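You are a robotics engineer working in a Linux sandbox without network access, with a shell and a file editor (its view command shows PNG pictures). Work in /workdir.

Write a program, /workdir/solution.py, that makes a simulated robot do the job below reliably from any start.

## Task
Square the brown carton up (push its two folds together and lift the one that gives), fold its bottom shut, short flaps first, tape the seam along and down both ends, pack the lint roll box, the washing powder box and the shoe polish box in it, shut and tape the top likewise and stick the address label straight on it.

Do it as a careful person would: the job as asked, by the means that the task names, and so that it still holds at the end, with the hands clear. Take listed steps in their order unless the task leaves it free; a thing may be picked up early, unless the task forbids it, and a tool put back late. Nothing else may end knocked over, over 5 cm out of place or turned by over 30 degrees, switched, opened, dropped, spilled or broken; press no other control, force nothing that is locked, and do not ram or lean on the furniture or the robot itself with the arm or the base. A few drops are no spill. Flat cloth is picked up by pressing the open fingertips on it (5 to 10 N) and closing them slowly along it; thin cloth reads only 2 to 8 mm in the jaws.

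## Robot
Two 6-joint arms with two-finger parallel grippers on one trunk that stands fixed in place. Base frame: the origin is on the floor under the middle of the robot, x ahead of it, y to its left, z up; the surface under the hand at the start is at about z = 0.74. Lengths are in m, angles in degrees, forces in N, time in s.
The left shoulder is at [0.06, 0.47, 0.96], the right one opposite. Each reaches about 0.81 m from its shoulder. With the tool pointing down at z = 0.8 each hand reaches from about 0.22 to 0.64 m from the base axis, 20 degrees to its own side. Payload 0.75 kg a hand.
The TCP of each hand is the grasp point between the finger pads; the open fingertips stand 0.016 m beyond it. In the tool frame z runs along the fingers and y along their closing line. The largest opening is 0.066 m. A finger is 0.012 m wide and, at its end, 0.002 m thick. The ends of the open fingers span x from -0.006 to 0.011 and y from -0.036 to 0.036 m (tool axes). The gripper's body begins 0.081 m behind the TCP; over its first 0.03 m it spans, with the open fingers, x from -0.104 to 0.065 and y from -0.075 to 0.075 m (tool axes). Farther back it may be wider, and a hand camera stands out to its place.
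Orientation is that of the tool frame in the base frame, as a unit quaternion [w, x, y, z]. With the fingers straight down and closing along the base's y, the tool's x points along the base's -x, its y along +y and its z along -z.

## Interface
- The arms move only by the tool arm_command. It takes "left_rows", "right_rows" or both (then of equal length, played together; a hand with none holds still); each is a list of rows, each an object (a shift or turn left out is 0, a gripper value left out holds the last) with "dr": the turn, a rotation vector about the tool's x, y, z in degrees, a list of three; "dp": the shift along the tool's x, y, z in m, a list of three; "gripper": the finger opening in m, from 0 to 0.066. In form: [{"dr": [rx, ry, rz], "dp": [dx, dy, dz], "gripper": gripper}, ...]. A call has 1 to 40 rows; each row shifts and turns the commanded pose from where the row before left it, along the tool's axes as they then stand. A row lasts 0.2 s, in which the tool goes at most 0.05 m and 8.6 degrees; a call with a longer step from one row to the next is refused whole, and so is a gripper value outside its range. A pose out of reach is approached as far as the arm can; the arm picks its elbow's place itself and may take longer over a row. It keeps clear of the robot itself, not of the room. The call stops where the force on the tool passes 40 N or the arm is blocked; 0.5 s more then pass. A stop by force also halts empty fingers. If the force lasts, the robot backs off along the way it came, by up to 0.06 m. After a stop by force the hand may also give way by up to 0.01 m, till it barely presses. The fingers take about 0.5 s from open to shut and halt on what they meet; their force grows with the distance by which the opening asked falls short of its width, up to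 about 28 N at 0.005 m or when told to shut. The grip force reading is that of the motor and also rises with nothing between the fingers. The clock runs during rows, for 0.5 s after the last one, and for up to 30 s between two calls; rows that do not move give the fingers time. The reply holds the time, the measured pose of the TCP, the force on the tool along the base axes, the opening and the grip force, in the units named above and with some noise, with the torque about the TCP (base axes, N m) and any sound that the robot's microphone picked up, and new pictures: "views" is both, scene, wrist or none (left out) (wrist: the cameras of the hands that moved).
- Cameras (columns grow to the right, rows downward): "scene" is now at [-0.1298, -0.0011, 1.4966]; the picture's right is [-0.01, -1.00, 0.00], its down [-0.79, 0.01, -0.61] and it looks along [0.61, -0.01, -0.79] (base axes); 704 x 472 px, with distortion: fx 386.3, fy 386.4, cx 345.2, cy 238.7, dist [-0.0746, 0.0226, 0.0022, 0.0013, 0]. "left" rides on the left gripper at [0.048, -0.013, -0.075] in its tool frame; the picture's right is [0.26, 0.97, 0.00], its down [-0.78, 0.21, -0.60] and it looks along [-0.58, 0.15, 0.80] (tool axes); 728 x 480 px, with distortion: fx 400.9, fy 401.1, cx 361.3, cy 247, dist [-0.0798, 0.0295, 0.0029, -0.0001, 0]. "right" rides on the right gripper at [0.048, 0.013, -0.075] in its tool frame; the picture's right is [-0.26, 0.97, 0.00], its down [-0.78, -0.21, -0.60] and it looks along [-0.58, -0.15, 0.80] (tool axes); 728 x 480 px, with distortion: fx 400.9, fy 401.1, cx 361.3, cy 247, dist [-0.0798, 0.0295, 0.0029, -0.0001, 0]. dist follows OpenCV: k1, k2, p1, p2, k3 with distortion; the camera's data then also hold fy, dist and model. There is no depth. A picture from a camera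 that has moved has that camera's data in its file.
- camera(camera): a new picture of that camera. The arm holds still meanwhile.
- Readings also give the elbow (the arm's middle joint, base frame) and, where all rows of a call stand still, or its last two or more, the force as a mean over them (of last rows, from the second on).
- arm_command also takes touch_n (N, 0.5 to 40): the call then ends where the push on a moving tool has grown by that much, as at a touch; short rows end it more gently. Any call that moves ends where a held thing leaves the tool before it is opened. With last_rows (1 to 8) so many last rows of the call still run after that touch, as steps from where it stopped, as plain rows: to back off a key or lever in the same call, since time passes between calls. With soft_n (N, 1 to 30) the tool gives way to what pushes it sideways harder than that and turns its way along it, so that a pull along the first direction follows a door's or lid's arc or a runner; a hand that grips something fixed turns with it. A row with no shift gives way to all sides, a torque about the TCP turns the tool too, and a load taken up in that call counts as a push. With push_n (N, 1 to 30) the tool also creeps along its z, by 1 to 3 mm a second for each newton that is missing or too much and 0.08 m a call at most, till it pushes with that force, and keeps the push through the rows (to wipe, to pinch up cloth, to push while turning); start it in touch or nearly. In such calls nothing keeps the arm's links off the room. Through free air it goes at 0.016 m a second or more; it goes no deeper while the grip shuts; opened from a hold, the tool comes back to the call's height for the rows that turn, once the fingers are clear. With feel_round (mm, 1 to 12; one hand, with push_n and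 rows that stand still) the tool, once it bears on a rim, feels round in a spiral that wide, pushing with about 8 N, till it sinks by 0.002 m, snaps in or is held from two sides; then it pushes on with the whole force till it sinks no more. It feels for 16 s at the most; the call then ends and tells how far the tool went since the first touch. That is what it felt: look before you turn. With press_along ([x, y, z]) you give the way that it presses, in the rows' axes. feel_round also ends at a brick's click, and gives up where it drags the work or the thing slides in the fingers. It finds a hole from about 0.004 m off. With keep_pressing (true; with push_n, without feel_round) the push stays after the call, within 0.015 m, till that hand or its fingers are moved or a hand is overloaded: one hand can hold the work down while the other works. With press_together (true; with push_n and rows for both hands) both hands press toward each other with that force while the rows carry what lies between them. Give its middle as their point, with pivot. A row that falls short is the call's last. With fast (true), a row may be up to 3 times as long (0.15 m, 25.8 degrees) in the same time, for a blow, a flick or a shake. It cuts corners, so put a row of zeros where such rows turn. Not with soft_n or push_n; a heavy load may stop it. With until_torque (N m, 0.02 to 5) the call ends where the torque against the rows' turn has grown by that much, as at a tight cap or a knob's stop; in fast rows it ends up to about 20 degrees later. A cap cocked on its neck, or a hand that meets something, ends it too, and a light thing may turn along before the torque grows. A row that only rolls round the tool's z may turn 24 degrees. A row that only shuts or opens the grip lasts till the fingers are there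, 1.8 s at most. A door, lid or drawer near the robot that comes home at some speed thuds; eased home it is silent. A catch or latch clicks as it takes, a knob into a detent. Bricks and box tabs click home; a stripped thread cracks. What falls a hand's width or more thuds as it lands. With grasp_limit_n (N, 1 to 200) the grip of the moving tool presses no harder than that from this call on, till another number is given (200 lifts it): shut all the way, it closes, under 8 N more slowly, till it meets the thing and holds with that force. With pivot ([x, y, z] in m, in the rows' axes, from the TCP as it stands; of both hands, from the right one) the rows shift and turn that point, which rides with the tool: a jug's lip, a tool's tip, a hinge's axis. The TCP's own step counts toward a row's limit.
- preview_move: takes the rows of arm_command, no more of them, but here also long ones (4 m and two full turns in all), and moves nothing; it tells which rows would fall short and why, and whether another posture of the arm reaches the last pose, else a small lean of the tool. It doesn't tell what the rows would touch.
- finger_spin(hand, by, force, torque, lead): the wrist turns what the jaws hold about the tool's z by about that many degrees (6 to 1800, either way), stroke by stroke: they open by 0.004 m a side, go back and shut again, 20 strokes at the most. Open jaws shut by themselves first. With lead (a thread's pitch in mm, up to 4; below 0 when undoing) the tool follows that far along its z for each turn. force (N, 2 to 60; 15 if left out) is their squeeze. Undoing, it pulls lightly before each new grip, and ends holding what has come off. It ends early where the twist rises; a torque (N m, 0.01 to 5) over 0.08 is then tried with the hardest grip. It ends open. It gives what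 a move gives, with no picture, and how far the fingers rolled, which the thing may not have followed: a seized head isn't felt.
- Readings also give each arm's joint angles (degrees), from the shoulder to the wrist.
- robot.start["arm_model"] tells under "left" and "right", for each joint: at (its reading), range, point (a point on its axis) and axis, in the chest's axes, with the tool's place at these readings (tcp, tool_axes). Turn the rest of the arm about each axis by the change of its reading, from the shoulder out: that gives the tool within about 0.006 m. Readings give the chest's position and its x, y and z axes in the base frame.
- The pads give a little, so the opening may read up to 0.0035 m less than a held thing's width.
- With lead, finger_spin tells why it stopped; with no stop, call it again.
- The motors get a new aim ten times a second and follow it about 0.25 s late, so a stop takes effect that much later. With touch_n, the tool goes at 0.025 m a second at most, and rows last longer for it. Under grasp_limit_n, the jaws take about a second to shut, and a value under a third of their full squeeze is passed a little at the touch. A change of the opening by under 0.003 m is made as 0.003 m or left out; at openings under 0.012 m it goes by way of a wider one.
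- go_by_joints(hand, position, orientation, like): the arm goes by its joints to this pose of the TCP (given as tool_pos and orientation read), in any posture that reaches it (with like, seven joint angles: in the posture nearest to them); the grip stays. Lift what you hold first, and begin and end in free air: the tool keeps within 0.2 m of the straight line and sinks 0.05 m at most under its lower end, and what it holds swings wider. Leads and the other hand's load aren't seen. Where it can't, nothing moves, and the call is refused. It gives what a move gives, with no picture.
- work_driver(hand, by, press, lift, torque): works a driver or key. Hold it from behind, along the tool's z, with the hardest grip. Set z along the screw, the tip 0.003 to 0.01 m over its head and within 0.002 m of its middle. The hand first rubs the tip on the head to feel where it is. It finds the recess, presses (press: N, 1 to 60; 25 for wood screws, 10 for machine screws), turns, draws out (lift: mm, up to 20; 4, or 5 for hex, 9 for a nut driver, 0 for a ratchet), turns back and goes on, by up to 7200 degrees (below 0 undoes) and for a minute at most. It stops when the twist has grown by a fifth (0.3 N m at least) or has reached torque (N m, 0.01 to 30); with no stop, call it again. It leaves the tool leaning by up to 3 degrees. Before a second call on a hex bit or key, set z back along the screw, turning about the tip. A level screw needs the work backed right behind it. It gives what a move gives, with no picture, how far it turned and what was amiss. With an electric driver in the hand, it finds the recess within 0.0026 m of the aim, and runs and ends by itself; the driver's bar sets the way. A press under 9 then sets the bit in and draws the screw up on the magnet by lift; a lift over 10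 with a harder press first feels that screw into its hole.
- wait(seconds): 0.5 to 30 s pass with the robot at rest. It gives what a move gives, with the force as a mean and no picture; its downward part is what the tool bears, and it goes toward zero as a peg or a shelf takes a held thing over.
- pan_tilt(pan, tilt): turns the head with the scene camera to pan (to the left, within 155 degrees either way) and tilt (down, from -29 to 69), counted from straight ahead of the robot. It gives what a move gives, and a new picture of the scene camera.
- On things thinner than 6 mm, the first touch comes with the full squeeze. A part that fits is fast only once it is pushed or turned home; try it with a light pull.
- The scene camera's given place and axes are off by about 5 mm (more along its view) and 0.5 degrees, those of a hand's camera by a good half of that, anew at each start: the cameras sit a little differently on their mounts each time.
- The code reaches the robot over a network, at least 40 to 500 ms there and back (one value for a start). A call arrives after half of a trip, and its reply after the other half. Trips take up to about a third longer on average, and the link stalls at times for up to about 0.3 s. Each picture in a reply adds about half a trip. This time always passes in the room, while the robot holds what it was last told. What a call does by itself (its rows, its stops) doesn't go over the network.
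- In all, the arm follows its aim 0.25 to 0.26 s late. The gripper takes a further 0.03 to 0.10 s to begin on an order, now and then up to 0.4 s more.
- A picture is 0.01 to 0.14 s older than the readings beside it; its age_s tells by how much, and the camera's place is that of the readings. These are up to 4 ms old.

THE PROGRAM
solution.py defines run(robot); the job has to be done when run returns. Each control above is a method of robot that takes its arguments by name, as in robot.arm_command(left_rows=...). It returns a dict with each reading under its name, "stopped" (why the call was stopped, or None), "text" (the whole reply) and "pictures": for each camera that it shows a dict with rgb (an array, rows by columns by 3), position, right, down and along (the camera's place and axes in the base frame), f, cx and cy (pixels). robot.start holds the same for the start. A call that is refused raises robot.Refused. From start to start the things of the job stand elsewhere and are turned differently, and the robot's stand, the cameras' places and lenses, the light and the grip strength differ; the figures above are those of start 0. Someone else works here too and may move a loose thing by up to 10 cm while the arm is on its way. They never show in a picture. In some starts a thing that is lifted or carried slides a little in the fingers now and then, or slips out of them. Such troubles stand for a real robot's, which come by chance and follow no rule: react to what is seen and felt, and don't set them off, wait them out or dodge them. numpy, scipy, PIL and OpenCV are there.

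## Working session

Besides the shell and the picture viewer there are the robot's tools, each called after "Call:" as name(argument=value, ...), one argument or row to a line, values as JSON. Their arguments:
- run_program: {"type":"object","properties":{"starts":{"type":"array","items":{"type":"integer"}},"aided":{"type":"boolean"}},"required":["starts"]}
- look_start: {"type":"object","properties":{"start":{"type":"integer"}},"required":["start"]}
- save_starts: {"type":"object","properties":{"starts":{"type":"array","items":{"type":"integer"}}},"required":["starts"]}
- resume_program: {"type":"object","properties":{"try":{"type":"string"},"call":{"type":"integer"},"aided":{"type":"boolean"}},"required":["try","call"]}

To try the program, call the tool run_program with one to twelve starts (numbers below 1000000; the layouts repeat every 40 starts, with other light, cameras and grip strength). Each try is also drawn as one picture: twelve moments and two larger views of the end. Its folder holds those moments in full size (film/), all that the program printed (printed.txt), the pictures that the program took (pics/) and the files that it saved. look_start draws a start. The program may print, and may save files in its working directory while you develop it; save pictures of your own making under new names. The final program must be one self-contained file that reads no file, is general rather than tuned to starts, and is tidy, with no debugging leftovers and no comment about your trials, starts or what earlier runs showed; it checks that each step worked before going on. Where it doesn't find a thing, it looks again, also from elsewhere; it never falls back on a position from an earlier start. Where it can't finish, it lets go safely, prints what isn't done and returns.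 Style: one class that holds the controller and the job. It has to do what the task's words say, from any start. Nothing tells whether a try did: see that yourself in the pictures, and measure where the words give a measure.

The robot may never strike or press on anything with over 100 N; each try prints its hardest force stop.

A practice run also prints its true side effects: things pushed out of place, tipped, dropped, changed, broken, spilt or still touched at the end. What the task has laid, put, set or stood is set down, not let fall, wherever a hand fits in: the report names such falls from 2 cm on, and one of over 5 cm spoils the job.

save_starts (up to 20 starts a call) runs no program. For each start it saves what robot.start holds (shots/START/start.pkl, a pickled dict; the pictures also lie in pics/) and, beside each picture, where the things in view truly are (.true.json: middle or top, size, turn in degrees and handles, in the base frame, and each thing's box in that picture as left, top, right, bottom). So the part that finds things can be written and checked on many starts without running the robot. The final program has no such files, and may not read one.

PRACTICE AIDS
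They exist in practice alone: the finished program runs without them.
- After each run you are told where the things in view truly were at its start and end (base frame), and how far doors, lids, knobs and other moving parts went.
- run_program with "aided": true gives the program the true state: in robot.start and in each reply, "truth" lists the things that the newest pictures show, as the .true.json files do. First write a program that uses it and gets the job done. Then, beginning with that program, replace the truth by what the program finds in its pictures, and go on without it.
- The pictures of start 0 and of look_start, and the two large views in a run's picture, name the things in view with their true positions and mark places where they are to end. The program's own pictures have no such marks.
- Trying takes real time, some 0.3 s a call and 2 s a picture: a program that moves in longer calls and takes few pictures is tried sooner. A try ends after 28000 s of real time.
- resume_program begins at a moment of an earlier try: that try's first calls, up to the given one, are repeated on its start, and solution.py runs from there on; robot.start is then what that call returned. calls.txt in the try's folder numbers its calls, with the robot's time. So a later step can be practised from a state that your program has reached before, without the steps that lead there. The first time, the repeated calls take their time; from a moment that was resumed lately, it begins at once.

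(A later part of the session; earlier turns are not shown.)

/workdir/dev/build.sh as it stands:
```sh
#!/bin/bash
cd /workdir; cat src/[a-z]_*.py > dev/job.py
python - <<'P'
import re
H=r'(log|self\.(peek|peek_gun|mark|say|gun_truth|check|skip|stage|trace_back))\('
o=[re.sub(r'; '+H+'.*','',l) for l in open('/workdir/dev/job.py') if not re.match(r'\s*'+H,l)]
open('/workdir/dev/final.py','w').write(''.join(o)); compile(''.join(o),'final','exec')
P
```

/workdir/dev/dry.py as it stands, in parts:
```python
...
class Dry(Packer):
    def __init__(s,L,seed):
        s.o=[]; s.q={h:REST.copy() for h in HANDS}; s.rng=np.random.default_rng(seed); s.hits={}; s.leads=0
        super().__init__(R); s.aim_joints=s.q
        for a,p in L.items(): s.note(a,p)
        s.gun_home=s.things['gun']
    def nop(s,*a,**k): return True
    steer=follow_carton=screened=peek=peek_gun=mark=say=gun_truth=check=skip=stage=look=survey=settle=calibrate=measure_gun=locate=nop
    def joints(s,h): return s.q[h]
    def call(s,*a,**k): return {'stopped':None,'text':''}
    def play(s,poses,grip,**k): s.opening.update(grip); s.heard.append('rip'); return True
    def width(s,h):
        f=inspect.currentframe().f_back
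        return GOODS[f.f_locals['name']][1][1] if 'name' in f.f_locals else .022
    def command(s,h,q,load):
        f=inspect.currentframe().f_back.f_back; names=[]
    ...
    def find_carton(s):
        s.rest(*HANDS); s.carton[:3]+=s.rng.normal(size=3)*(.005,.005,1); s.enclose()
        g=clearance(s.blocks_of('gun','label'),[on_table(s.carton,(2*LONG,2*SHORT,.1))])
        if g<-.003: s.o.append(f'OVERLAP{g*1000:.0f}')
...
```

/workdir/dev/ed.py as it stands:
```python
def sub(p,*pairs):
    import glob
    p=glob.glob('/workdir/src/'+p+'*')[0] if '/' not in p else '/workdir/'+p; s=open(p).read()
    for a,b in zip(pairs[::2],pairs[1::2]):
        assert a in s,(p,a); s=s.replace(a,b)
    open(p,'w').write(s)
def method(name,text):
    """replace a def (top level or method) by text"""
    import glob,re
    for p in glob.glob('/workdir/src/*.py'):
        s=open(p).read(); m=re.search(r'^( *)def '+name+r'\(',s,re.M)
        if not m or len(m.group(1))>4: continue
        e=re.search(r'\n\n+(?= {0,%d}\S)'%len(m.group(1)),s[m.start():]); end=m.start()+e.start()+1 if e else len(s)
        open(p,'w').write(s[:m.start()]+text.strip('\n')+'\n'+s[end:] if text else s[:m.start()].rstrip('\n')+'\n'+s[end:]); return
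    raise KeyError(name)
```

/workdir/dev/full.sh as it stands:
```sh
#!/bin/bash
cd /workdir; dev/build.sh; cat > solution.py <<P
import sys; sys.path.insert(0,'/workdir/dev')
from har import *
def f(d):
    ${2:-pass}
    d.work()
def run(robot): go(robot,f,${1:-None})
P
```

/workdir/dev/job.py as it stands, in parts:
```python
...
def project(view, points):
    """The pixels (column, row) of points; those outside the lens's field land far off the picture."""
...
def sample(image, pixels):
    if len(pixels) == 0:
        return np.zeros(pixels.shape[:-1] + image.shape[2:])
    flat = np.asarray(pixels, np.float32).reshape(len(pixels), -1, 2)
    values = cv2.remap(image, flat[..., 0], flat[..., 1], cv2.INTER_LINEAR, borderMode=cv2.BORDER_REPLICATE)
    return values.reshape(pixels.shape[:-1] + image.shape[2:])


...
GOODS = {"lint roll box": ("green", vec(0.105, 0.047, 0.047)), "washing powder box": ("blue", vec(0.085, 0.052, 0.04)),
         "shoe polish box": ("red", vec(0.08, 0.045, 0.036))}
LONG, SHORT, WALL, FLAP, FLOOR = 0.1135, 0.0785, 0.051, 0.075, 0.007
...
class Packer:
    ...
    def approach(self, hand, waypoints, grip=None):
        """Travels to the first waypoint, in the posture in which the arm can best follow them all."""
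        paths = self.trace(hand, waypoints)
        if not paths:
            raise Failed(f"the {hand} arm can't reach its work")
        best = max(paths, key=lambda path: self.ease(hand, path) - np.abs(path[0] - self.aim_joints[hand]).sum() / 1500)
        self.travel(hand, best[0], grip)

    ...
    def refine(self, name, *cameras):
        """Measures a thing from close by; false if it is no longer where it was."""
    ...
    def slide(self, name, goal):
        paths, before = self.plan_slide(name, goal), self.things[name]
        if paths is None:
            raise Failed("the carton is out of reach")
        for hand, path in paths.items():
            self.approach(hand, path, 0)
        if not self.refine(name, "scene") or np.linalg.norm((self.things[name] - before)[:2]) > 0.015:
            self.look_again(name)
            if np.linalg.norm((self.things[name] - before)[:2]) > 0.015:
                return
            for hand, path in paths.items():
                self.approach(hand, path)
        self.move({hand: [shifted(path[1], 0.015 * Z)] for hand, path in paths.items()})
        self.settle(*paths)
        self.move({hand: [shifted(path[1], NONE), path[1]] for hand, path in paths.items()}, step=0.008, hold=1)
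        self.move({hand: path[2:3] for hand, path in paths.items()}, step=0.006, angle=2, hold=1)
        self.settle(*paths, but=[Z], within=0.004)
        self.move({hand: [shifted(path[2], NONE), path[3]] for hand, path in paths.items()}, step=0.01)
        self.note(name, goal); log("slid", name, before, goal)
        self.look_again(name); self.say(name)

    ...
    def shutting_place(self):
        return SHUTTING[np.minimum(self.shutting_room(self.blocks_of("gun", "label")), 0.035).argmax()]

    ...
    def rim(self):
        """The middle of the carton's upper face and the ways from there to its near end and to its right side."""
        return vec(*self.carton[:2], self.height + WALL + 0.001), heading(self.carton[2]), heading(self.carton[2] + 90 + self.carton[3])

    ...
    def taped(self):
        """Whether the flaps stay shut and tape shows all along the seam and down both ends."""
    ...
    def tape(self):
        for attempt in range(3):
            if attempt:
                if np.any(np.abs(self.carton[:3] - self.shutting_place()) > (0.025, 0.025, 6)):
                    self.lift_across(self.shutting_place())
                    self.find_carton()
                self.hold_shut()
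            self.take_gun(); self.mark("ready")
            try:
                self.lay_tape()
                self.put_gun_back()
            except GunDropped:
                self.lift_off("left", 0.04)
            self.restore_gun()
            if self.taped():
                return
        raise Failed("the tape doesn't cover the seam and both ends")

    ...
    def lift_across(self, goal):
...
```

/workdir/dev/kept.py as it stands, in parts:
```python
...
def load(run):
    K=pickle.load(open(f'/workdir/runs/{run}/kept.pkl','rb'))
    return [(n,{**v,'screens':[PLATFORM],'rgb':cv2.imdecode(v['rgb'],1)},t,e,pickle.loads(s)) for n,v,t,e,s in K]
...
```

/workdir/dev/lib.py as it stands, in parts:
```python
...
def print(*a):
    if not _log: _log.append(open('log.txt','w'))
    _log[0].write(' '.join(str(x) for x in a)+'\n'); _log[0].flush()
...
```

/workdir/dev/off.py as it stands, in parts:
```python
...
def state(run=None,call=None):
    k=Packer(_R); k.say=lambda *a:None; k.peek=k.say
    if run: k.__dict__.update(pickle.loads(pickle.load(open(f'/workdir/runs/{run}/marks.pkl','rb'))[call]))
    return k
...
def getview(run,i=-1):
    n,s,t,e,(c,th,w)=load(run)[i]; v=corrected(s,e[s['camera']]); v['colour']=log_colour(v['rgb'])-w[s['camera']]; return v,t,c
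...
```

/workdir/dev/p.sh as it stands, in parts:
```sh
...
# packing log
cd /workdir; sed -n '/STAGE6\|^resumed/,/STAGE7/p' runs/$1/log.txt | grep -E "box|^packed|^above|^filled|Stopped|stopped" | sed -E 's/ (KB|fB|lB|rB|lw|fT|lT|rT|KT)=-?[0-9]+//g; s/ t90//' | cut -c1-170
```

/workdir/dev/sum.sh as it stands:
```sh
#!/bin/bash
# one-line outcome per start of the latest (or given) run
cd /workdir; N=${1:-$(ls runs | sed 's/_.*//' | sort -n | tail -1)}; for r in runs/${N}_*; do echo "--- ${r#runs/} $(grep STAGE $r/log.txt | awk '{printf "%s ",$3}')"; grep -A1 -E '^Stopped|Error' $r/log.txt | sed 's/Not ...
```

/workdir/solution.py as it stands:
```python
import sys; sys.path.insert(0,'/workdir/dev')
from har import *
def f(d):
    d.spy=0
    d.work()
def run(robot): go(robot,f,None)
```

```bash
cd /workdir; dev/sum.sh; sed -n '1,/STAGE6/p' runs/183_start71/log.txt | cut -c1-190 | head -50; grep -B3 -A3 -E "force|40 N" runs/182_start74/log.txt runs/177_start66/log.txt | cut -c1-240; dev/full.sh None "d.spy=0"
```

```text
--- 183_start71 441 663 753 828 886 
tape [1. 1. 0. 1.]
tape [1. 1. 1. 1.]
fallen ((array([ 0.409, -0.203, 38.894]), 180), np.float64(0.3842172802885653)) ((array([ 0.408, -0.203, 39.316]), 180), np.float64(0.3187474769314832)) ((array([ 0.395, -0.19 , 43.176]), 90
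#317 T KB=90 carton:[0.276, -0.046, 0.866] y-52 t90 fB=90 gun:[0.316, -0.034, 1.08] y-41 t90 lB=90 lw=89 rB=96
pinch 0.0224
== mark 327 raised t=641
fallen ((array([ 0.486, -0.322,  1.966]), 0), np.float64(0.443031309286302)) ((array([ 0.486, -0.322,  2.075]), 0), np.float64(0.43810539705943924)) ((array([ 0.485, -0.319, 14.027]), -90), 
#339 T KB=90 carton:[0.276, -0.046, 0.866] y-52 t90 fB=90 gun:[0.316, -0.034, 1.08] y-41 t90 lB=90 lw=89 rB=96
carton [  0.337  -0.003 128.681  -3.113  90.     90.     90.     90.   ] 0.35060967177349395
#343 T KB=90 carton:[0.276, -0.046, 0.866] y-52 t90 fB=90 lB=90 lw=89 rB=96
tape [1. 1. 0. 1.]
0
refine washing powder box [ 0.577 -0.004 55.567] [-0.007 -0.007 -2.371] 0.5230634041091962
carried washing powder box [ 0.59  -0.04  62.337]
refine washing powder box [ 0.591 -0.045 60.633] [ 0.001 -0.005 -1.704] 0.44658148502295497
refine washing powder box [ 0.588 -0.04  61.036] [-0.002  0.005  0.403] 0.5006492948949404
carried washing powder box [ 0.5   -0.18  58.372]
refine washing powder box [ 0.498 -0.179 56.98 ] [-0.002  0.001 -1.392] 0.48938838405782326
== mark 386 fetched t=751
stayed [  0.337  -0.003 128.681  -3.113  90.     90.     90.     90.   ] 0.34330160099485413
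#395 T KB=90 carton:[0.276, -0.046, 0.866] y-52 t90 fB=90 lB=90 lw=89 rB=96
== mark 398 across t=774
stayed [ 0.337  0.027 90.774 -1.24  90.    90.    90.    90.   ] 0.40532527412366903
#408 T KB=90 carton:[0.261, 0.031, 0.866] y-89 t90 fB=90 lB=90 lw=89 rB=96
carton [ 0.335  0.029 88.68   0.174  0.     0.     0.     0.   ] 0.30970553359141495
#420 T KB=90 carton:[0.412, 0.035, 0.792] y-91 t90 fB=90 lB=90 lw=89 rB=96
stayed [ 0.335  0.03  89.001  0.279  0.     0.     0.     0.   ] 0.3013129843817901
#427 T KB=90 carton:[0.412, 0.035, 0.792] y-91 t90 fB=90 lB=90 lw=89 rB=92
pinch 0.0025
pinch 0.0032
carton [ 0.337 -0.001 89.615  0.984  0.     0.     0.     0.   ] 0.3005231006988626
#441 T KB=90 carton:[0.414, 0.003, 0.792] y-90 t90 fB=90 lB=90 lw=89 rB=92
== mark 441 STAGE6 t=857
runs/182_start74/log.txt-filled 0.015981910758587105 0.0364819107585871
runs/182_start74/log.txt-== mark 493 pack t=966
runs/182_start74/log.txt-refine washing powder box None False 0.24955826635094439
runs/182_start74/log.txt:#519 r [ 0.582 -0.073  0.809] e[ -5  -3 -27] F[-1  0  6] w0.065 q[30 49 71 47 29 24] stopped in row 3 (right hand): the force on the tool passed its limit at 40 N (the readings are from after the stop); the commande
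runs/182_start74/log.txt-slid washing powder box [  0.574  -0.088 131.141] [  0.548  -0.185 131.141]
runs/182_start74/log.txt-#534 T KB=90 box:[0.568, -0.09, 0.76] y39 t0 carton:[0.424, 0.007, 0.792] y-89 t90 fB=90 fT=-48 lB=90 lw=90 rB=94
runs/182_start74/log.txt-== mark 534 pack t=1057
runs/182_start74/log.txt-refine washing powder box None False 0.23929769373077853
runs/182_start74/log.txt:#558 r [ 0.586 -0.061  0.809] e[ -5  -5 -27] F[3 0 4] w0.066 q[31 51 67 46 30 25] stopped in row 5 (right hand): the force on the tool passed its limit at 40 N (the readings are from after the stop); the commanded p
runs/182_start74/log.txt-slid washing powder box [  0.578  -0.078 131.085] [  0.552  -0.175 131.085]
runs/182_start74/log.txt-#573 T KB=90 box:[0.576, -0.094, 0.76] y44 t0 carton:[0.424, 0.007, 0.792] y-89 t90 fB=90 fT=-48 lB=90 lw=90 rB=94
runs/182_start74/log.txt-== mark 573 pack t=1146
--
runs/177_start66/log.txt-#810 r [0.16  0.048 0.95 ] e[-4  2 -1] F[-3  4 -2] w0.023 q[101  50  58 -67 100  37] heard: rip
runs/177_start66/log.txt-#811 r [0.159 0.049 0.916] e[-2  1 -1] F[-3  0 -2] w0.023 q[101  53  58 -68  99  40] heard: rip
runs/177_start66/log.txt-#813 r [ 0.511 -0.31   1.072] e[-1  2  7] F[-6  0 -7] w0.022 q[  8   3  91  31  60 -45] heard: snap
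runs/177_start66/log.txt:#818 r [ 0.327 -0.372  0.774] e[ -3  -7 -21] F[2 2 1] w0.022 q[  19   18  125    2   49 -164] stopped in row 33 (right hand): the force on the tool passed its limit at 41 N (the readings are from after the stop); th
runs/177_start66/log.txt-fallen ((array([ 0.387, -0.354,  1.882]), 0), np.float64(0.4314974448921412)) ((array([ 0.387, -0.355,  1.935]), 0), np.float64(0.4261973838838828)) ((array([ 0.388, -0.368,  7.425]), 90), np.float64(0.2620478370520
runs/177_start66/log.txt-#825 T KB=90 KT=90 carton:[0.436, -0.065, 0.792] y-44 t90 fB=90 fT=90 gun:[0.381, -0.354, 0.769] y2 t0 lB=90 lT=90 lw=90 rB=90 rT=98
runs/177_start66/log.txt-carton [  0.385  -0.121 136.207  -0.44   90.     90.     90.     90.   ] 0.4348167525346348
```

```bash
cd /workdir; cat solution.py; sed -n '/STAGE5/,/STAGE7/p' runs/182_start74/log.txt | sed -E 's/ (KB|fB|lB|rB|lw|fT|lT|rT|KT)=-?[0-9]+//g; s/ t90//' | cut -c1-150; sed -n 48,152p src/f_boxes.py; for m in fetch_boxes pack; do sed -n "/    def $m(/,/^\$/p" src/*.py; done
```

```text
import sys; sys.path.insert(0,'/workdir/dev')
from har import *
def f(d):
    d.spy=0
    d.work()
def run(robot): go(robot,f,None)
== mark 324 STAGE5 t=643
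refine lint roll box [  0.528   0.055 101.131] [-0.003 -0.004 -0.134] 0.7130796397144292
carried lint roll box [  0.365   0.2   150.938]
refine lint roll box [  0.362   0.202 151.339] [-0.003  0.002  0.401] 0.8313279237730414
== mark 342 fetched t=677
stayed [  0.39   -0.148 135.88   -0.394  90.     90.     90.     90.   ] 0.31261723440191136
#351 T carton:[0.33, -0.205, 0.866] y-45
== mark 354 across t=702
stayed [ 0.342 -0.    88.541  0.391 90.    90.    90.    90.   ] 0.44966916721985006
#363 T carton:[0.259, -0.001, 0.866] y-92
carton [ 0.34   0.002 90.908 -0.24   0.     0.     0.     0.   ] 0.32247973759761345
#375 T carton:[0.412, -0.001, 0.792] y-90
== mark 375 STAGE6 t=749
stayed [ 0.34   0.002 90.908 -0.24   0.     0.     0.     0.   ] 0.32474712883955903
#382 T carton:[0.412, -0.001, 0.792] y-90
pinch 0.0023
carton [  0.341   0.002  91.091  -0.08    0.      0.      0.    -46.   ] 0.3321489663117409
#395 T carton:[0.413, 0.0, 0.792] y-89
== mark 395 splayed t=791
refine lint roll box [  0.364   0.203 151.098] [ 0.002  0.001 -0.241] 0.8128324751755419
== mark 408 held t=813
stayed [  0.341   0.002  90.894   0.063   0.      0.      0.    -46.   ] 0.32889330281408874
#413 T carton:[0.413, 0.0, 0.792] y-89
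above [ 0.    -0.001  0.001]
carton [  0.341   0.002  90.894   0.063   0.      0.      0.    -46.   ] 0.3247218340985192
#424 T carton:[0.413, 0.0, 0.792] y-89
packed lint roll box 193 [0.021 0.065]
#425 T box:[0.354, 0.042, 0.771] y-89 t0 carton:[0.413, 0.0, 0.792] y-89
stayed [  0.341   0.002  90.894   0.063   0.      0.      0.    -46.   ] 0.30793305182735536
#434 T carton:[0.413, 0.0, 0.792] y-89
carton [  0.349  -0.001  92.658   0.104   0.      0.      0.    -46.   ] 0.3074502633897333
#445 T carton:[0.421, -0.001, 0.792] y-88
packed lint roll box 181 [0.066 0.105]
#446 T box:[0.36, 0.083, 0.771] y-88 t0 carton:[0.421, -0.001, 0.792] y-88
filled 0.0635 0.08530538394817808
== mark 446 pack t=886
refine shoe polish box [  0.589  -0.23  139.168] [-0.004  0.002 -1.749] 0.8259344231590618
== mark 456 held t=902
stayed [  0.349  -0.001  92.658   0.104   0.      0.      0.    -46.   ] 0.2806937523903297
#460 T carton:[0.421, -0.001, 0.792] y-88
above [ 0.001 -0.001 -0.003]
carton [  0.347   0.012  91.743  -0.043   0.      0.      0.    -46.   ] 0.30801959848711136
#472 T carton:[0.421, 0.011, 0.792] y-89
packed shoe polish box 123 [-0.002  0.039]
#473 T box:[0.364, 0.029, 0.764] y92 t5 carton:[0.421, 0.011, 0.792] y-89
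stayed [  0.348   0.012  91.893   0.067   0.      0.      0.    -46.   ] 0.2902403676151324
#481 T carton:[0.421, 0.011, 0.792] y-89
carton [  0.351   0.009  91.346   0.772   0.      0.      0.    -46.   ] 0.3006769049713364
#492 T carton:[0.424, 0.007, 0.792] y-89
packed shoe polish box 109 [0.018 0.055]
#493 T box:[0.365, 0.046, 0.765] y91 t0 carton:[0.424, 0.007, 0.792] y-89
filled 0.015981910758587105 0.0364819107585871
== mark 493 pack t=966
refine washing powder box None False 0.24955826635094439
#519 r [ 0.582 -0.073  0.809] e[ -5  -3 -27] F[-1  0  6] w0.065 q[30 49 71 47 29 24] stopped in row 3 (right hand): the force on the tool passed its l
slid washing powder box [  0.574  -0.088 131.141] [  0.548  -0.185 131.141]
#534 T box:[0.568, -0.09, 0.76] y39 t0 carton:[0.424, 0.007, 0.792] y-89
== mark 534 pack t=1057
refine washing powder box None False 0.23929769373077853
#558 r [ 0.586 -0.061  0.809] e[ -5  -5 -27] F[3 0 4] w0.066 q[31 51 67 46 30 25] stopped in row 5 (right hand): the force on the tool passed its limi
slid washing powder box [  0.578  -0.078 131.085] [  0.552  -0.175 131.085]
#573 T box:[0.576, -0.094, 0.76] y44 t0 carton:[0.424, 0.007, 0.792] y-89
== mark 573 pack t=1146
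refine washing powder box [  0.585  -0.086 127.536] [ 0.004  0.002 -7.373] 0.2989666890322711
slid washing powder box [  0.581  -0.088 134.909] [  0.555  -0.185 134.909]
#590 T box:[0.551, -0.193, 0.76] y44 t0 carton:[0.424, 0.007, 0.792] y-89
== mark 590 pack t=1175
refine washing powder box [  0.556  -0.188 134.476] [-0.004  0.002 -1.899] 0.8416375184743738
== mark 601 held t=1193
stayed [  0.351   0.009  91.546   0.412   0.      0.      0.    -46.   ] 0.2787179971730376
#606 T carton:[0.424, 0.007, 0.792] y-89
above [-0.    -0.001  0.002]
carton [  0.351   0.016  91.332   0.611   0.      0.      0.    -46.   ] 0.30313653210844516
#617 T carton:[0.424, 0.013, 0.792] y-89
packed washing powder box 127 [-0.048 -0.   ]
#618 T box:[0.364, -0.013, 0.766] y-88 t6 carton:[0.424, 0.013, 0.792] y-89
stayed [  0.351   0.015  91.393   0.469   0.      0.      0.    -46.   ] 0.290278448472342
#626 T carton:[0.424, 0.013, 0.792] y-89
carton [  0.354   0.015  92.316   0.303   0.      0.      0.    -46.   ] 0.3041002422491346
#638 T carton:[0.427, 0.014, 0.792] y-88
packed washing powder box 118 [-0.033  0.009]
#639 T box:[0.368, 0.002, 0.765] y-88 t4 carton:[0.427, 0.014, 0.792] y-88
filled -0.03605116508648333 -0.01205116508648333
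== mark 639 pack t=1262
stayed [  0.354   0.015  92.301   0.295   0.      0.      0.    -46.   ] 0.3273324455537472
#646 T carton:[0.427, 0.014, 0.792] y-88
pinch 0.0023
carton [ 0.353  0.012 90.467  0.788  0.     0.     0.    -8.   ] 0.30812309192076165
#664 T carton:[0.425, 0.008, 0.792] y-90
== mark 664 STAGE7 t=1310
    def look_again(self, name, hand=None):
        """Measures a thing with the camera of a hand that has just let it go, or else searches for it."""
        there = hand and self.refine(name, hand)
        self.rest(*HANDS)
        if not there:
            self.locate(name)

    def holding(self, place, grip, lift=0.0):
        """The waypoint at which a hand with this grip has its box at a place."""
        axes = turn(Z, place[2])
        return at(vec(*place[:2], TABLE + lift) + axes @ grip[0], axes @ grip[1], NONE)

    def box_grips(self, name, place, leans=LEANS, least=0.001, zones=()):
        """The hands and tool poses (in the box's axes) that can take a box at a place."""
        size = GOODS[name][1]
        for lean, way, hand in itertools.product(leans, (0, 180), sorted(HANDS, key=lambda hand: SIDE[hand] * place[1])):
            back = np.interp(lean, (-45, -10, 10, 20, 25, 45), (-0.015, 0, 0, -0.011, 0.008, 0.015))
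            grip = turn(Z, way) @ vec(-back, 0, size[2] - 0.008), turn(Z, way) @ turn(Y, -lean) @ DOWN
            low = self.holding(place, grip)
            if inverse(hand, low, 0.015) and self.workable(hand, [shifted(low, 0.06 * Z), low], least, opening=OPEN, ignore=[name], extra=zones):
                yield hand, grip

    def plan_carry(self, name, choices, ignore=()):
        """The first of the choices of hand, grip and goal that works, with the least height at which the box gets there."""
        start, size = self.things[name], GOODS[name][1]
        others = [box for key, box in self.obstacles.items() if not key.startswith(name)]
        for hand, grip, goal in choices:
            goal = vec(*goal[:2], start[2] + wrap(goal[2] - start[2]))
            way = [on_table(place, size) for place in np.linspace(start, goal, 12)]
            lift = 0.015 + max([0] + [box[0][2] + box[2][2] + 0.005 - TABLE for box in others if clearance(way, [box]) < 0.01])
            path = [self.holding(place, grip, z) for place, z in
                    ((start, 0.06), (start, 0), (start, lift), (goal, lift), (goal, 0), (goal, max(lift, 0.06)))]
            if self.trace(hand, path[-2:]) and self.workable(hand, path, 0.001, opening=OPEN, ignore=[name, *ignore]):
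                return hand, grip, goal, lift, path
        return None

    def lies_well(self, name, place, zones, leans, spare=0.0):
        """Whether a box at a place is outside the zones, and a hand can take it there with one of the leans, if any are given."""
        return (clearance([on_table(place, GOODS[name][1])], zones) > 0.002 + spare
                and (not leans or any(self.box_grips(name, place, leans, 0.001 + 0.7 * spare, zones))))

    def parking(self, name, zones, leans):
        """Choices of hand, grip and goal that bring a box to a free place where it lies well, the nearest first."""
        start, size = self.things[name], GOODS[name][1]
        grips = list(self.box_grips(name, start))
        others = self.blocks_of(*(set(SHAPES) - {name}), "carton", "other work")
        spots = [vec(x, y) for x in np.arange(0.275, 0.66, 0.015) for y in np.arange(-0.38, 0.37, 0.02)]
        spots.sort(key=lambda spot: np.linalg.norm(spot - start[:2]) + (abs(spot[1]) < 0.13) + 0.2 * (spot[1] < -0.35))
        for twists, spot, hand in itertools.product(((0, 35, -35), (70, -70, 105, -105)), spots, {hand: None for hand, _ in grips}):
            outward = spot - shoulder(hand)[:2]
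            for goal in (vec(*spot, 0.7 * azimuth(outward) + twist) for twist in twists):
                if (np.linalg.norm(outward) < (0.6 if leans == PACKING_LEANS else 0.69) and clearance([on_table(goal, size)], others) > 0.025
                        and self.lies_well(name, goal, zones, leans, 0.01)):
                    yield from ((hand, grip, goal + 180 * Z * (grip[1][0, 0] > 0)) for owner, grip in grips if owner == hand)

    def sliding_place(self, name, zones, leans):
        """The nearest place to which a box can be slid so that it lies well, even if it stays a little behind."""
        start, size = self.things[name], GOODS[name][1]
        others = self.blocks_of(*(set(SHAPES) - {name}), "carton")
        least = min(0.012, clearance(self.blocks_of(name), others) - 0.002)
        for distance, way in itertools.product((0.04, 0.07, 0.1, 0.14, 0.18), range(60, 420, 15)):
            change = distance * heading(way)
            if (clearance([on_table(start + change * share, size) for share in np.linspace(0.2, 1, 5)], others) > least
                    and all(self.lies_well(name, start + change - lag * heading(way), zones, leans, 0.004) for lag in (0, 0.015))
                    and self.plan_slide(name, start + change)):
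                return start + change
        return None

    def take_box(self, name, hand, grip, path):
        """Grips a box and lifts it a little; false if it is no longer there."""
        size = GOODS[name][1]
        self.approach(hand, path, OPEN)
        if not self.refine(name, hand):
            return False
        low = self.holding(self.things[name], grip)
        if not self.trace(hand, [self.aim[hand], shifted(low, 0.04 * Z), low, *path[2:]], self.aim_joints[hand]):
            return False
        self.go(hand, shifted(low, 0.04 * Z))
        self.settle(hand, within=0.0015)
        if self.go(hand, shifted(low, 0.028 * Z)) and self.go(hand, low, step=0.005, touch_n=22):
            self.settle(hand)
            self.set_grip(hand, 0, 10)
        if not size[2] - 0.006 < self.width(hand) < size[1] + 0.004:
            self.let_go(hand)
            return False
        self.forget(name)
        self.way_back[hand] = [shifted(low, 0.06 * Z), low]
        body = rod(vec(size[1] - size[0], 0, size[2]) / 2, vec(size[0] - size[1], 0, size[2]) / 2, size[1] / 2, 3)
        self.held[hand], self.payload[hand] = placed(body, (-grip[1].T @ grip[0], grip[1].T)), (1.0, NONE)
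        return True

    def let_go(self, hand, opening=OPEN, away=0.06 * Z):
        self.held[hand], self.payload[hand] = np.zeros((0, 4)), (0.0, NONE)
        self.way_back.pop(hand, None)
        self.set_grip(hand, opening)
        self.shift(hand, away)

    def carry_box(self, name, hand, grip, goal, lift, path):
        if self.take_box(name, hand, grip, path):
            if self.go(hand, *path[2:4], shifted(path[4], 0.01 * Z), step=0.015, angle=5):
                self.go(hand, path[4], step=0.005)
            self.let_go(hand)
            self.note(name, goal); log("carried", name, goal); self.peek(name)
        self.look_again(name, hand)

    def fetch_boxes(self, zones):
        """Takes away the boxes that lie in the zones, or would be hard to reach while the carton is packed."""
        for name in GOODS:
            if name in self.boxes_in(zones) or self.things[name][1] > -0.08:
                for _ in range(5):
                    if not self.move_box(name, *itertools.product((zones, []), (PACKING_LEANS, LEANS))):
                        break
        self.clear(zones)

    def pack(self):
        for _ in range(18):
            waiting = [name for name in GOODS if name in self.things]
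            if not waiting:
                return
            if not any(map(self.advance, waiting)):
                self.rest(*HANDS)
                self.locate(*waiting)
                if not any(map(self.advance, waiting)):
                    break
            self.mark("pack")
        raise Failed("the boxes can't be packed")
```

```bash
cd /workdir/dev; python - <<'E'
from ed import *
sub('f_','''        if not self.refine(name, "scene") or np.linalg.norm''','''        there = self.refine(name, "scene") or name in GOODS and self.refine(name, *paths)
        if not there or np.linalg.norm''','''                self.approach(hand, path)
''','''                self.approach(hand, path, 0)
''')
E
./build.sh; cat > f1.py <<'E'
from off import *
import glob,re
def tints(k,view,first,last,offsets):
    right=k.rim()[2]
    def tint(offset): return sample(view["colour"], project(view, np.linspace(first, last, 20) + offset * right))[:, :2].sum(1)
    return np.max([tint(o) for o in offsets], 0) - np.median([tint(-0.058), tint(0.058)])
for lg in sorted(glob.glob('../runs/17[2-8]_*/log.txt')+glob.glob('../runs/18*/log.txt')):
    run=lg.split('/')[2]; s=open(lg).read()
    M=list(re.finditer(r'#(\d+) T [^\n]*\ntape \[(.*?)\]',s))
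    if not M: continue
    K=load(run); marks=pickle.load(open(lg[:-7]+'marks.pkl','rb'))
    for m in M:
        n=int(m[1]); k=state(run,max(x for x in marks if x<n)); i=[j for j,x in enumerate(K) if x[0]==n+1][0]
        near,t,c=getview(run,i); far=getview(run,i+1)[0]; k.carton=c; middle,along,_=k.rim()
        o=[tints(k,near, middle - 0.104 * along, middle + 0.104 * along, [0.005])]+[tints(k,v, e - 0.008 * Z, e - 0.036 * Z, (-0.015, 0, 0.015)) for v,e in ((near, middle + LONG * along), (far, middle - LONG * along))]
        print(run,round(c[2]),' '.join(f'{np.sort(x)[2]:.2f}/{np.median(x):.2f}/{x.max():.2f}' for x in o),m[2])
E
python f1.py
```

```text
172_start55 135 0.67/0.68/0.73 0.28/0.29/0.56 0.55/0.57/0.66 1. 1. 1. 1.
174_start57 136 0.70/0.73/0.78 0.40/0.46/0.64 0.47/0.52/0.64 1. 1. 1. 1.
174_start57 134 0.67/0.70/0.77 0.39/0.40/0.71 0.45/0.49/0.58 1. 1. 1. 1.
174_start58 139 0.68/0.71/0.80 0.48/0.51/0.66 0.46/0.50/0.58 1. 1. 1. 1.
174_start58 135 0.67/0.70/0.77 0.39/0.42/0.54 0.46/0.50/0.58 1. 1. 1. 1.
174_start59 137 0.00/0.71/0.77 0.01/0.03/0.06 0.48/0.53/0.55 0.85 0.85 0.   1.  
174_start59 137 0.70/0.72/0.75 0.45/0.47/0.64 0.47/0.49/0.54 1. 1. 1. 1.
174_start59 132 -0.04/0.21/0.75 0.04/0.07/0.08 0.48/0.51/0.56 0.5  0.55 0.   1.  
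174_start59 132 0.68/0.70/0.75 0.36/0.37/0.63 0.49/0.51/0.54 1. 1. 1. 1.
174_start62 137 0.71/0.73/0.77 0.38/0.41/0.59 0.36/0.43/0.53 1. 1. 1. 1.
174_start62 136 0.68/0.70/0.73 0.26/0.27/0.58 0.53/0.56/0.60 1. 1. 1. 1.
174_start63 141 0.69/0.71/0.74 0.43/0.45/0.59 0.39/0.43/0.49 1. 1. 1. 1.
174_start63 139 0.68/0.70/0.74 0.35/0.37/0.60 0.43/0.45/0.58 1. 1. 1. 1.
174_start79 134 0.69/0.71/0.74 0.36/0.39/0.57 0.35/0.37/0.44 1. 1. 1. 1.
177_start119 136 0.68/0.69/0.70 0.32/0.34/0.55 0.20/0.23/0.28 1. 1. 1. 1.
177_start119 134 0.66/0.68/0.71 0.32/0.34/0.55 0.55/0.59/0.67 1. 1. 1. 1.
177_start65 137 0.67/0.69/0.72 0.40/0.43/0.66 0.41/0.44/0.50 1. 1. 1. 1.
177_start65 135 0.65/0.68/0.73 0.38/0.38/0.57 0.46/0.47/0.51 1. 1. 1. 1.
177_start66 138 0.70/0.72/0.74 0.43/0.47/0.61 0.42/0.44/0.48 1. 1. 1. 1.
177_start66 136 0.69/0.71/0.74 0.35/0.36/0.56 0.39/0.41/0.43 1. 1. 1. 1.
177_start69 139 0.69/0.70/0.73 0.41/0.43/0.58 0.40/0.44/0.51 1. 1. 1. 1.
177_start69 135 0.68/0.70/0.73 0.39/0.40/0.57 0.40/0.42/0.48 1. 1. 1. 1.
177_start70 141 0.70/0.71/0.75 0.38/0.40/0.65 0.40/0.42/0.48 1. 1. 1. 1.
177_start70 140 0.68/0.69/0.71 0.35/0.36/0.55 0.44/0.47/0.51 1. 1. 1. 1.
177_start71 140 -0.03/0.70/0.72 -0.01/0.01/0.03 0.45/0.48/0.54 0.75 0.75 0.   1.  
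177_start71 140 0.02/0.70/0.73 0.01/0.25/0.39 0.44/0.46/0.51 0.85 0.85 0.6  1.  
177_start71 140 0.01/0.70/0.73 -0.00/0.26/0.40 0.42/0.46/0.50 0.85 0.85 0.6  1.  
178_start71 140 0.03/0.70/0.73 0.01/0.29/0.51 0.44/0.49/0.52 0.85 0.85 0.65 1.  
182_start74 136 0.70/0.71/0.74 0.47/0.49/0.57 0.40/0.43/0.47 1. 1. 1. 1.
182_start74 136 0.67/0.69/0.74 0.35/0.37/0.62 0.43/0.45/0.51 1. 1. 1. 1.
182_start75 139 0.69/0.72/0.74 0.38/0.40/0.56 0.46/0.50/0.56 1. 1. 1. 1.
182_start75 141 0.67/0.69/0.71 0.38/0.45/0.64 0.42/0.48/0.55 1. 1. 1. 1.
182_start77 143 0.67/0.69/0.71 0.47/0.49/0.63 0.40/0.40/0.42 1. 1. 1. 1.
182_start77 140 0.67/0.69/0.72 0.34/0.39/0.57 0.42/0.43/0.47 1. 1. 1. 1.
182_start78 139 0.67/0.70/0.79 0.52/0.56/0.63 0.44/0.46/0.50 1. 1. 1. 1.
182_start78 137 0.66/0.69/0.75 0.41/0.46/0.69 0.42/0.45/0.54 1. 1. 1. 1.
183_start71 129 0.69/0.70/0.73 -0.12/-0.08/0.14 0.55/0.57/0.61 1. 1. 0. 1.
183_start71 140 0.67/0.69/0.71 0.40/0.42/0.64 0.55/0.56/0.61 1. 1. 1. 1.
```

```bash
cd /workdir/dev; python - <<'E'
from ed import *
sub('i_','''                    self.lift_across(self.shutting_place())
                    self.find_carton()
''','''                    self.lift_across(self.shutting_place())
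                    if self.taped():
                        return
''','> 0.18)','> 0.14)')
E
cd ..; dev/full.sh None "d.spy=0"; cd dev; OMP_NUM_THREADS=1 python dry.py 3 33 31; OMP_NUM_THREADS=1 python dry.py 4 33 34
```

```text
33: sf OVERLAP-5 cw Pll Pwl Psl OVERLAP-5 OVERLAP-5 OVERLAP-5 
31: sf sw cw Pll Pwl Psr 
34: cs sf cl Pll sw Pwr Psr 
33: sf OVERLAP-5 cw Pll Pwl Psl OVERLAP-5 OVERLAP-5 OVERLAP-5 OVERLAP-5 [crease_far_flap.r.gun-2]
```

```bash
cd /workdir/dev; sed -i 's/look=survey=settle/look=settle/' dry.py; OMP_NUM_THREADS=1 python dry.py 3 33 30; OMP_NUM_THREADS=1 python dry.py 4 33 37
```

```text
33: cl sf cw Pll Pwl Psl 
30: cw sf sl ss cs Pll Pwl Psl 
37: cs sf cw Pll Pwl Psr 
33: sf cw Pll Pwl Psl 
```

Call:
run_program(
  starts=[73,108,99,103,111],
  aided=true,
)

```text
start 73: the program ran to its end; ended at 1889 s after 1008 calls; force stops 0; side effects: none; picture: runs/184_start73/film.png
truly, at the start (base frame, m): lint roll box middle [0.343, 0.286, 0.763], turned -127.0 degrees; brown carton inside top [0.276, 0.096, 0.818], turned -86.0 degrees; washing powder box middle [0.532, 0.054, 0.76], turned 56.0 degrees; shoe polish box middle [0.566, 0.193, 0.758], turned -140.0 degrees; address label middle [0.504, 0.33, 0.815], turned -65.0 degrees; brown carton back wall middle [0.332, -0.05, 0.751], turned to 178.0 degrees (shut 90.0, open 0.0); brown carton back bottom flap middle [0.244, -0.057, 0.751], turned to 0.0 degrees (shut 90.0, open 0.0); brown carton front bottom flap middle [0.232, 0.093, 0.742], turned to 0.0 degrees (shut 90.0, open 0.0); brown carton back top flap middle [0.421, -0.043, 0.751], turned to 0.0 degrees (shut 90.0, open 0.0); brown carton left wall middle [0.318, 0.135, 0.748], turned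 to 2.0 degrees (shut 90.0, open 0.0); brown carton left bottom flap middle [0.233, 0.128, 0.748], turned to 0.0 degrees (shut 90.0, open 0.0); brown carton front top flap middle [0.409, 0.106, 0.742], turned to 0.0 degrees (shut 90.0, open 0.0); brown carton left top flap middle [0.403, 0.141, 0.748], turned to 0.0 degrees (shut 90.0, open 0.0); twin castor middle [0.455, 0.582, 0.784], turned -90.0 degrees; label feeder middle [0.528, 0.341, 0.777], turned -65.0 degrees; twin castor middle [0.535, 0.582, 0.784], turned -90.0 degrees
truly, at the end (base frame, m): brown carton middle [0.434, -0.02, 0.792], turned -40.0 degrees; address label middle [0.397, -0.06, 0.845], turned -129.0 degrees; twin castor middle [0.455, 0.582, 0.784], turned -90.0 degrees; twin castor middle [0.455, 0.659, 0.784], turned -90.0 degrees; twin castor middle [0.535, 0.582, 0.784], turned -90.0 degrees; twin castor middle [0.535, 0.658, 0.784], turned -90.0 degrees; castor block middle [0.495, 0.63, 0.753], turned -90.0 degrees; red tape gun middle [0.416, -0.301, 0.769], turned 5.0 degrees; label feeder middle [0.528, 0.341, 0.777], turned -65.0 degrees
truly, parts that move: brown carton back wall turns from 90 (shut) to 0 (open) degrees: 178 at the start, 45 to 178 on the way, 90.3 at the end; brown carton back bottom flap turns from 90 (shut) to 0 (open) degrees: 0 at the start, -20.8 to 90.3 on the way, 89.6 at the end; brown carton front bottom flap turns from 90 (shut) to 0 (open) degrees: 0 at the start, -0.9 to 90.8 on the way, 89.3 at the end; brown carton back top flap turns from 90 (shut) to 0 (open) degrees: 0 at the start, -1.5 to 90.8 on the way, 90.2 at the end; brown carton left wall turns from 90 (shut) to 0 (open) degrees: 2 at the start, 2 to 135 on the way, 89.7 at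 the end; brown carton left bottom flap turns from 90 (shut) to 0 (open) degrees: 0 at the start, -13.4 to 100.1 on the way, 89.6 at the end; brown carton front top flap turns from 90 (shut) to 0 (open) degrees: 0 at the start, -80.4 to 90.3 on the way, 90.3 at the end; brown carton left top flap turns from 90 (shut) to 0 (open) degrees: 0 at the start, -14.7 to 98.3 on the way, 89.9 at the end

start 108: the program ran to its end; ended at 1816 s after 899 calls; force stops 0; side effects: none; picture: runs/184_start108/film.png
truly, at the start (base frame, m): brown carton middle [0.32, -0.044, 0.742], turned -104.0 degrees; lint roll box middle [0.55, 0.141, 0.763], turned 13.0 degrees; brown carton inside top [0.277, -0.033, 0.818], turned -104.0 degrees; washing powder box middle [0.56, -0.057, 0.76], turned -170.0 degrees; shoe polish box middle [0.528, -0.167, 0.758], turned 32.0 degrees; address label middle [0.462, 0.298, 0.815], turned -89.0 degrees; brown carton left wall middle [0.329, -0.01, 0.748], turned to 2.0 degrees (shut 90.0, open 0.0); brown carton left bottom flap middle [0.246, 0.011, 0.748], turned to 0.0 degrees (shut 90.0, open 0.0); brown carton left top flap middle [0.411, -0.031, 0.748], turned to 0.0 degrees (shut 90.0, open 0.0); brown carton back wall middle [0.282, -0.189, 0.751], turned to 178.0 degrees (shut 90.0, open 0.0); brown carton front bottom flap middle [0.234, -0.022, 0.742], turned to 0.0 degrees (shut 90.0, open 0.0); brown carton back top flap middle [0.368, -0.211, 0.751], turned to 0.0 degrees (shut 90.0, open 0.0); label feeder middle [0.488, 0.299, 0.777], turned -89.0 degrees; brown carton front top flap middle [0.406, -0.066, 0.742], turned to 0.0 degrees (shut 90.0, open 0.0); brown carton back bottom flap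 middle [0.196, -0.167, 0.751], turned to 0.0 degrees (shut 90.0, open 0.0); red tape gun middle [0.389, -0.363, 0.769], turned 6.0 degrees
truly, at the end (base frame, m): brown carton middle [0.446, -0.058, 0.792], turned -43.0 degrees; address label middle [0.408, -0.095, 0.845], turned -132.0 degrees; twin castor middle [0.455, 0.532, 0.784], turned -90.0 degrees; twin castor middle [0.455, 0.609, 0.784], turned -90.0 degrees; twin castor middle [0.535, 0.532, 0.784], turned -90.0 degrees; twin castor middle [0.535, 0.608, 0.784], turned -90.0 degrees; red tape gun middle [0.375, -0.362, 0.769], turned 4.0 degrees; castor block middle [0.495, 0.58, 0.753], turned -90.0 degrees; label feeder middle [0.488, 0.299, 0.777], turned -89.0 degrees
truly, parts that move: brown carton left wall turns from 90 (shut) to 0 (open) degrees: 2 at the start, 2 to 135 on the way, 88.2 at the end; brown carton left bottom flap turns from 90 (shut) to 0 (open) degrees: 0 at the start, -14.3 to 93.8 on the way, 89.7 at the end; brown carton left top flap turns from 90 (shut) to 0 (open) degrees: 0 at the start, -16.3 to 91.8 on the way, 89.9 at the end; brown carton back wall turns from 90 (shut) to 0 (open) degrees: 178 at the start, 45 to 178 on the way, 91.8 at the end; brown carton front bottom flap turns from 90 (shut) to 0 (open) degrees: 0 at the start, -2 to 90.4 on the way, 90 at the end; brown carton back top flap turns from 90 (shut) to 0 (open) degrees: 0 at the start, -1.8 to 90.5 on the way, 90.2 at the end; brown carton front top flap turns from 90 (shut) to 0 (open) degrees: 0 at the start, -84.6 to 90.3 on the way, 90.2 at the end; brown carton back bottom flap turns from 90 (shut) to 0 (open) degrees: 0 at the start, -23.4 to 90.3 on the way, 89.9 at the end

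start 99: the program ran to its end; ended at 1687 s after 865 calls; force stops 1, the hardest at 40 N; side effects: none; picture: runs/184_start99/film.png
truly, at the start (base frame, m): lint roll box middle [0.546, 0.043, 0.763], turned -137.0 degrees; brown carton inside top [0.296, -0.026, 0.818], turned -93.0 degrees; washing powder box middle [0.602, -0.115, 0.76], turned -83.0 degrees; shoe polish box middle [0.529, -0.245, 0.758], turned -49.0 degrees; address label middle [0.423, 0.242, 0.815], turned -83.0 degrees; brown carton left wall middle [0.343, 0.007, 0.748], turned to 2.0 degrees (shut 90.0, open 0.0); brown carton left bottom flap middle [0.258, 0.011, 0.748], turned to 0.0 degrees (shut 90.0, open 0.0); brown carton left top flap middle [0.428, 0.002, 0.748], turned to 0.0 degrees (shut 90.0, open 0.0); label feeder middle [0.448, 0.245, 0.777], turned -83.0 degrees; brown carton front bottom flap middle [0.252, -0.024, 0.742], turned to 0.0 degrees (shut 90.0, open 0.0); brown carton front top flap middle [0.43, -0.033, 0.742], turned to 0.0 degrees (shut 90.0, open 0.0); brown carton back wall middle [0.333, -0.178, 0.751], turned to 178.0 degrees (shut 90.0, open 0.0); brown carton back bottom flap middle [0.244, -0.173, 0.751], turned to 0.0 degrees (shut 90.0, open 0.0); brown carton back top flap middle [0.422, -0.183, 0.751], turned to 0.0 degrees (shut 90.0, open 0.0); red tape gun middle [0.395, -0.397, 0.769], turned 0.0 degrees
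truly, at the end (base frame, m): brown carton middle [0.444, -0.092, 0.792], turned -46.0 degrees; address label middle [0.409, -0.124, 0.845], turned -133.0 degrees; twin castor middle [0.505, 0.558, 0.784], turned -90.0 degrees; twin castor middle [0.505, 0.482, 0.784], turned -90.0 degrees; red tape gun middle [0.385, -0.401, 0.769], turned -2.0 degrees; twin castor middle [0.585, 0.482, 0.784], turned -90.0 degrees; twin castor middle [0.585, 0.558, 0.784], turned -90.0 degrees; castor block middle [0.545, 0.53, 0.753], turned -90.0 degrees; label feeder middle [0.385, 0.253, 0.777], turned -94.0 degrees; brown carton back top flap middle [0.362, -0.173, 0.843], turned to 90.2 degrees (shut 90.0, open 0.0); brown carton back wall middle [0.334, -0.2, 0.792], turned to 90.9 degrees (shut 90.0, open 0.0)
truly, parts that move: brown carton left wall turns from 90 (shut) to 0 (open) degrees: 2 at the start, 2 to 135 on the way, 89.1 at the end; brown carton left bottom flap turns from 90 (shut) to 0 (open) degrees: 0 at the start, -13.4 to 101.4 on the way, 89.8 at the end; brown carton left top flap turns from 90 (shut) to 0 (open) degrees: 0 at the start, -13.8 to 98.4 on the way, 89.9 at the end; brown carton front bottom flap turns from 90 (shut) to 0 (open) degrees: 0 at the start, -0.5 to 90.9 on the way, 90.1 at the end; brown carton front top flap turns from 90 (shut) to 0 (open) degrees: 0 at the start, -91.8 to 90.4 on the way, 90.3 at the end; brown carton back wall turns from 90 (shut) to 0 (open) degrees: 178 at the start, 45 to 178 on the way, 90.9 at the end; brown carton back bottom flap turns from 90 (shut) to 0 (open) degrees: 0 at the start, -9 to 90.3 on the way, 90.2 at the end; brown carton back top flap turns from 90 (shut) to 0 (open) degrees: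 0 at the start, -1.2 to 90.7 on the way, 90.2 at the end

start 103: the program ran to its end; ended at 1768 s after 956 calls; force stops 0; side effects: none; picture: runs/184_start103/film.png
truly, at the start (base frame, m): brown carton middle [0.374, 0.104, 0.742], turned -103.0 degrees; lint roll box middle [0.547, 0.178, 0.765], turned 13.0 degrees; brown carton inside top [0.33, 0.114, 0.818], turned -103.0 degrees; washing powder box middle [0.578, 0.074, 0.76], turned 89.0 degrees; shoe polish box middle [0.544, -0.055, 0.758], turned 130.0 degrees; address label middle [0.476, 0.323, 0.815], turned -66.0 degrees; brown carton back bottom flap middle [0.253, -0.022, 0.751], turned to 0.0 degrees (shut 90.0, open 0.0); brown carton back wall middle [0.34, -0.042, 0.751], turned to 178.0 degrees (shut 90.0, open 0.0); label feeder middle [0.5, 0.334, 0.777], turned -66.0 degrees; brown carton back top flap middle [0.426, -0.062, 0.751], turned to 0.0 degrees (shut 90.0, open 0.0); brown carton front bottom flap middle [0.287, 0.124, 0.742], turned to 0.0 degrees (shut 90.0, open 0.0); brown carton left bottom flap middle [0.299, 0.157, 0.748], turned to 0.0 degrees (shut 90.0, open 0.0); brown carton left wall middle [0.382, 0.138, 0.748], turned to 2.0 degrees (shut 90.0, open 0.0); brown carton front top flap middle [0.46, 0.084, 0.742], turned to -0.0 degrees (shut 90.0, open 0.0); brown carton left top flap middle [0.464, 0.119, 0.748], turned to 0.0 degrees (shut 90.0, open 0.0); twin castor middle [0.505, 0.582, 0.784], turned -90.0 degrees
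truly, at the end (base frame, m): brown carton middle [0.436, -0.02, 0.792], turned -40.0 degrees; address label middle [0.396, -0.059, 0.845], turned -129.0 degrees; twin castor middle [0.505, 0.582, 0.784], turned -90.0 degrees; twin castor middle [0.505, 0.658, 0.784], turned -90.0 degrees; twin castor middle [0.585, 0.582, 0.784], turned -90.0 degrees; red tape gun middle [0.407, -0.321, 0.769], turned 6.0 degrees; label feeder middle [0.5, 0.334, 0.777], turned -66.0 degrees; twin castor middle [0.585, 0.658, 0.784], turned -90.0 degrees; castor block middle [0.545, 0.63, 0.753], turned -90.0 degrees
truly, parts that move: brown carton back bottom flap turns from 90 (shut) to 0 (open) degrees: 0 at the start, -12.9 to 90.3 on the way, 90 at the end; brown carton back wall turns from 90 (shut) to 0 (open) degrees: 178 at the start, 45 to 178 on the way, 90.1 at the end; brown carton back top flap turns from 90 (shut) to 0 (open) degrees: 0 at the start, -1.3 to 90.5 on the way, 90.2 at the end; brown carton front bottom flap turns from 90 (shut) to 0 (open) degrees: 0 at the start, -1.6 to 90.7 on the way, 90.1 at the end; brown carton left bottom flap turns from 90 (shut) to 0 (open) degrees: 0 at the start, -10.9 to 98.1 on the way, 89.7 at the end; brown carton left wall turns from 90 (shut) to 0 (open) degrees: 2 at the start, 2 to 135 on the way, 89.9 at the end; brown carton front top flap turns from 90 (shut) to 0 (open) degrees: -0 at the start, -84.7 to 90.3 on the way, 90.3 at the end; brown carton left top flap turns from 90 (shut) to 0 (open) degrees: 0 at the start, -11.8 to 92.4 on the way, 89.9 at the end

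start 111: the program ran to its end; ended at 1622 s after 828 calls; force stops 0; side effects: none; picture: runs/184_start111/film.png
truly, at the start (base frame, m): brown carton middle [0.311, -0.043, 0.742], turned -64.0 degrees; lint roll box middle [0.362, 0.263, 0.763], turned -115.0 degrees; brown carton inside top [0.271, -0.063, 0.818], turned -64.0 degrees; washing powder box middle [0.587, 0.008, 0.76], turned 146.0 degrees; shoe polish box middle [0.594, -0.18, 0.758], turned 145.0 degrees; address label middle [0.526, 0.194, 0.815], turned -63.0 degrees; brown carton left top flap middle [0.371, 0.027, 0.748], turned to 0.0 degrees (shut 90.0, open 0.0); brown carton left wall middle [0.295, -0.011, 0.748], turned to 2.0 degrees (shut 90.0, open 0.0); brown carton front top flap middle [0.39, -0.003, 0.742], turned to 0.0 degrees (shut 90.0, open 0.0); brown carton back bottom flap middle [0.298, -0.217, 0.751], turned to 0.0 degrees (shut 90.0, open 0.0); brown carton back wall middle [0.377, -0.177, 0.751], turned to 178.0 degrees (shut 90.0, open 0.0); brown carton left bottom flap middle [0.219, -0.049, 0.748], turned to 0.0 degrees (shut 90.0, open 0.0); label feeder middle [0.549, 0.206, 0.777], turned -63.0 degrees; brown carton front bottom flap middle [0.231, -0.082, 0.742], turned to 0.0 degrees (shut 90.0, open 0.0); brown carton back top flap middle [0.457, -0.137, 0.751], turned to 0.0 degrees (shut 90.0, open 0.0); red tape gun middle [0.497, -0.319, 0.769], turned 2.0 degrees
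truly, at the end (base frame, m): address label middle [0.402, -0.06, 0.845], turned -129.0 degrees; twin castor middle [0.505, 0.532, 0.784], turned -90.0 degrees; twin castor middle [0.505, 0.608, 0.784], turned -90.0 degrees; twin castor middle [0.585, 0.532, 0.784], turned -90.0 degrees; twin castor middle [0.585, 0.608, 0.784], turned -90.0 degrees; castor block middle [0.545, 0.58, 0.753], turned -90.0 degrees; red tape gun middle [0.489, -0.32, 0.769], turned 3.0 degrees
truly, parts that move: brown carton left top flap turns from 90 (shut) to 0 (open) degrees: 0 at the start, -14 to 98.1 on the way, 89.9 at the end; brown carton left wall turns from 90 (shut) to 0 (open) degrees: 2 at the start, 2 to 135 on the way, 88.3 at the end; brown carton front top flap turns from 90 (shut) to 0 (open) degrees: 0 at the start, -83.1 to 90.3 on the way, 90.2 at the end; brown carton back bottom flap turns from 90 (shut) to 0 (open) degrees: 0 at the start, -22.6 to 90.4 on the way, 90 at the end; brown carton back wall turns from 90 (shut) to 0 (open) degrees: 178 at the start, 45 to 178 on the way, 91.7 at the end; brown carton left bottom flap turns from 90 (shut) to 0 (open) degrees: 0 at the start, -12.2 to 101 on the way, 89.8 at the end; brown carton front bottom flap turns from 90 (shut) to 0 (open) degrees: 0 at the start, -2.5 to 90.7 on the way, 90.1 at the end; brown carton back top flap turns from 90 (shut) to 0 (open) degrees: 0 at the start, -1.7 to 90.3 on the way, 90.2 at the end
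```

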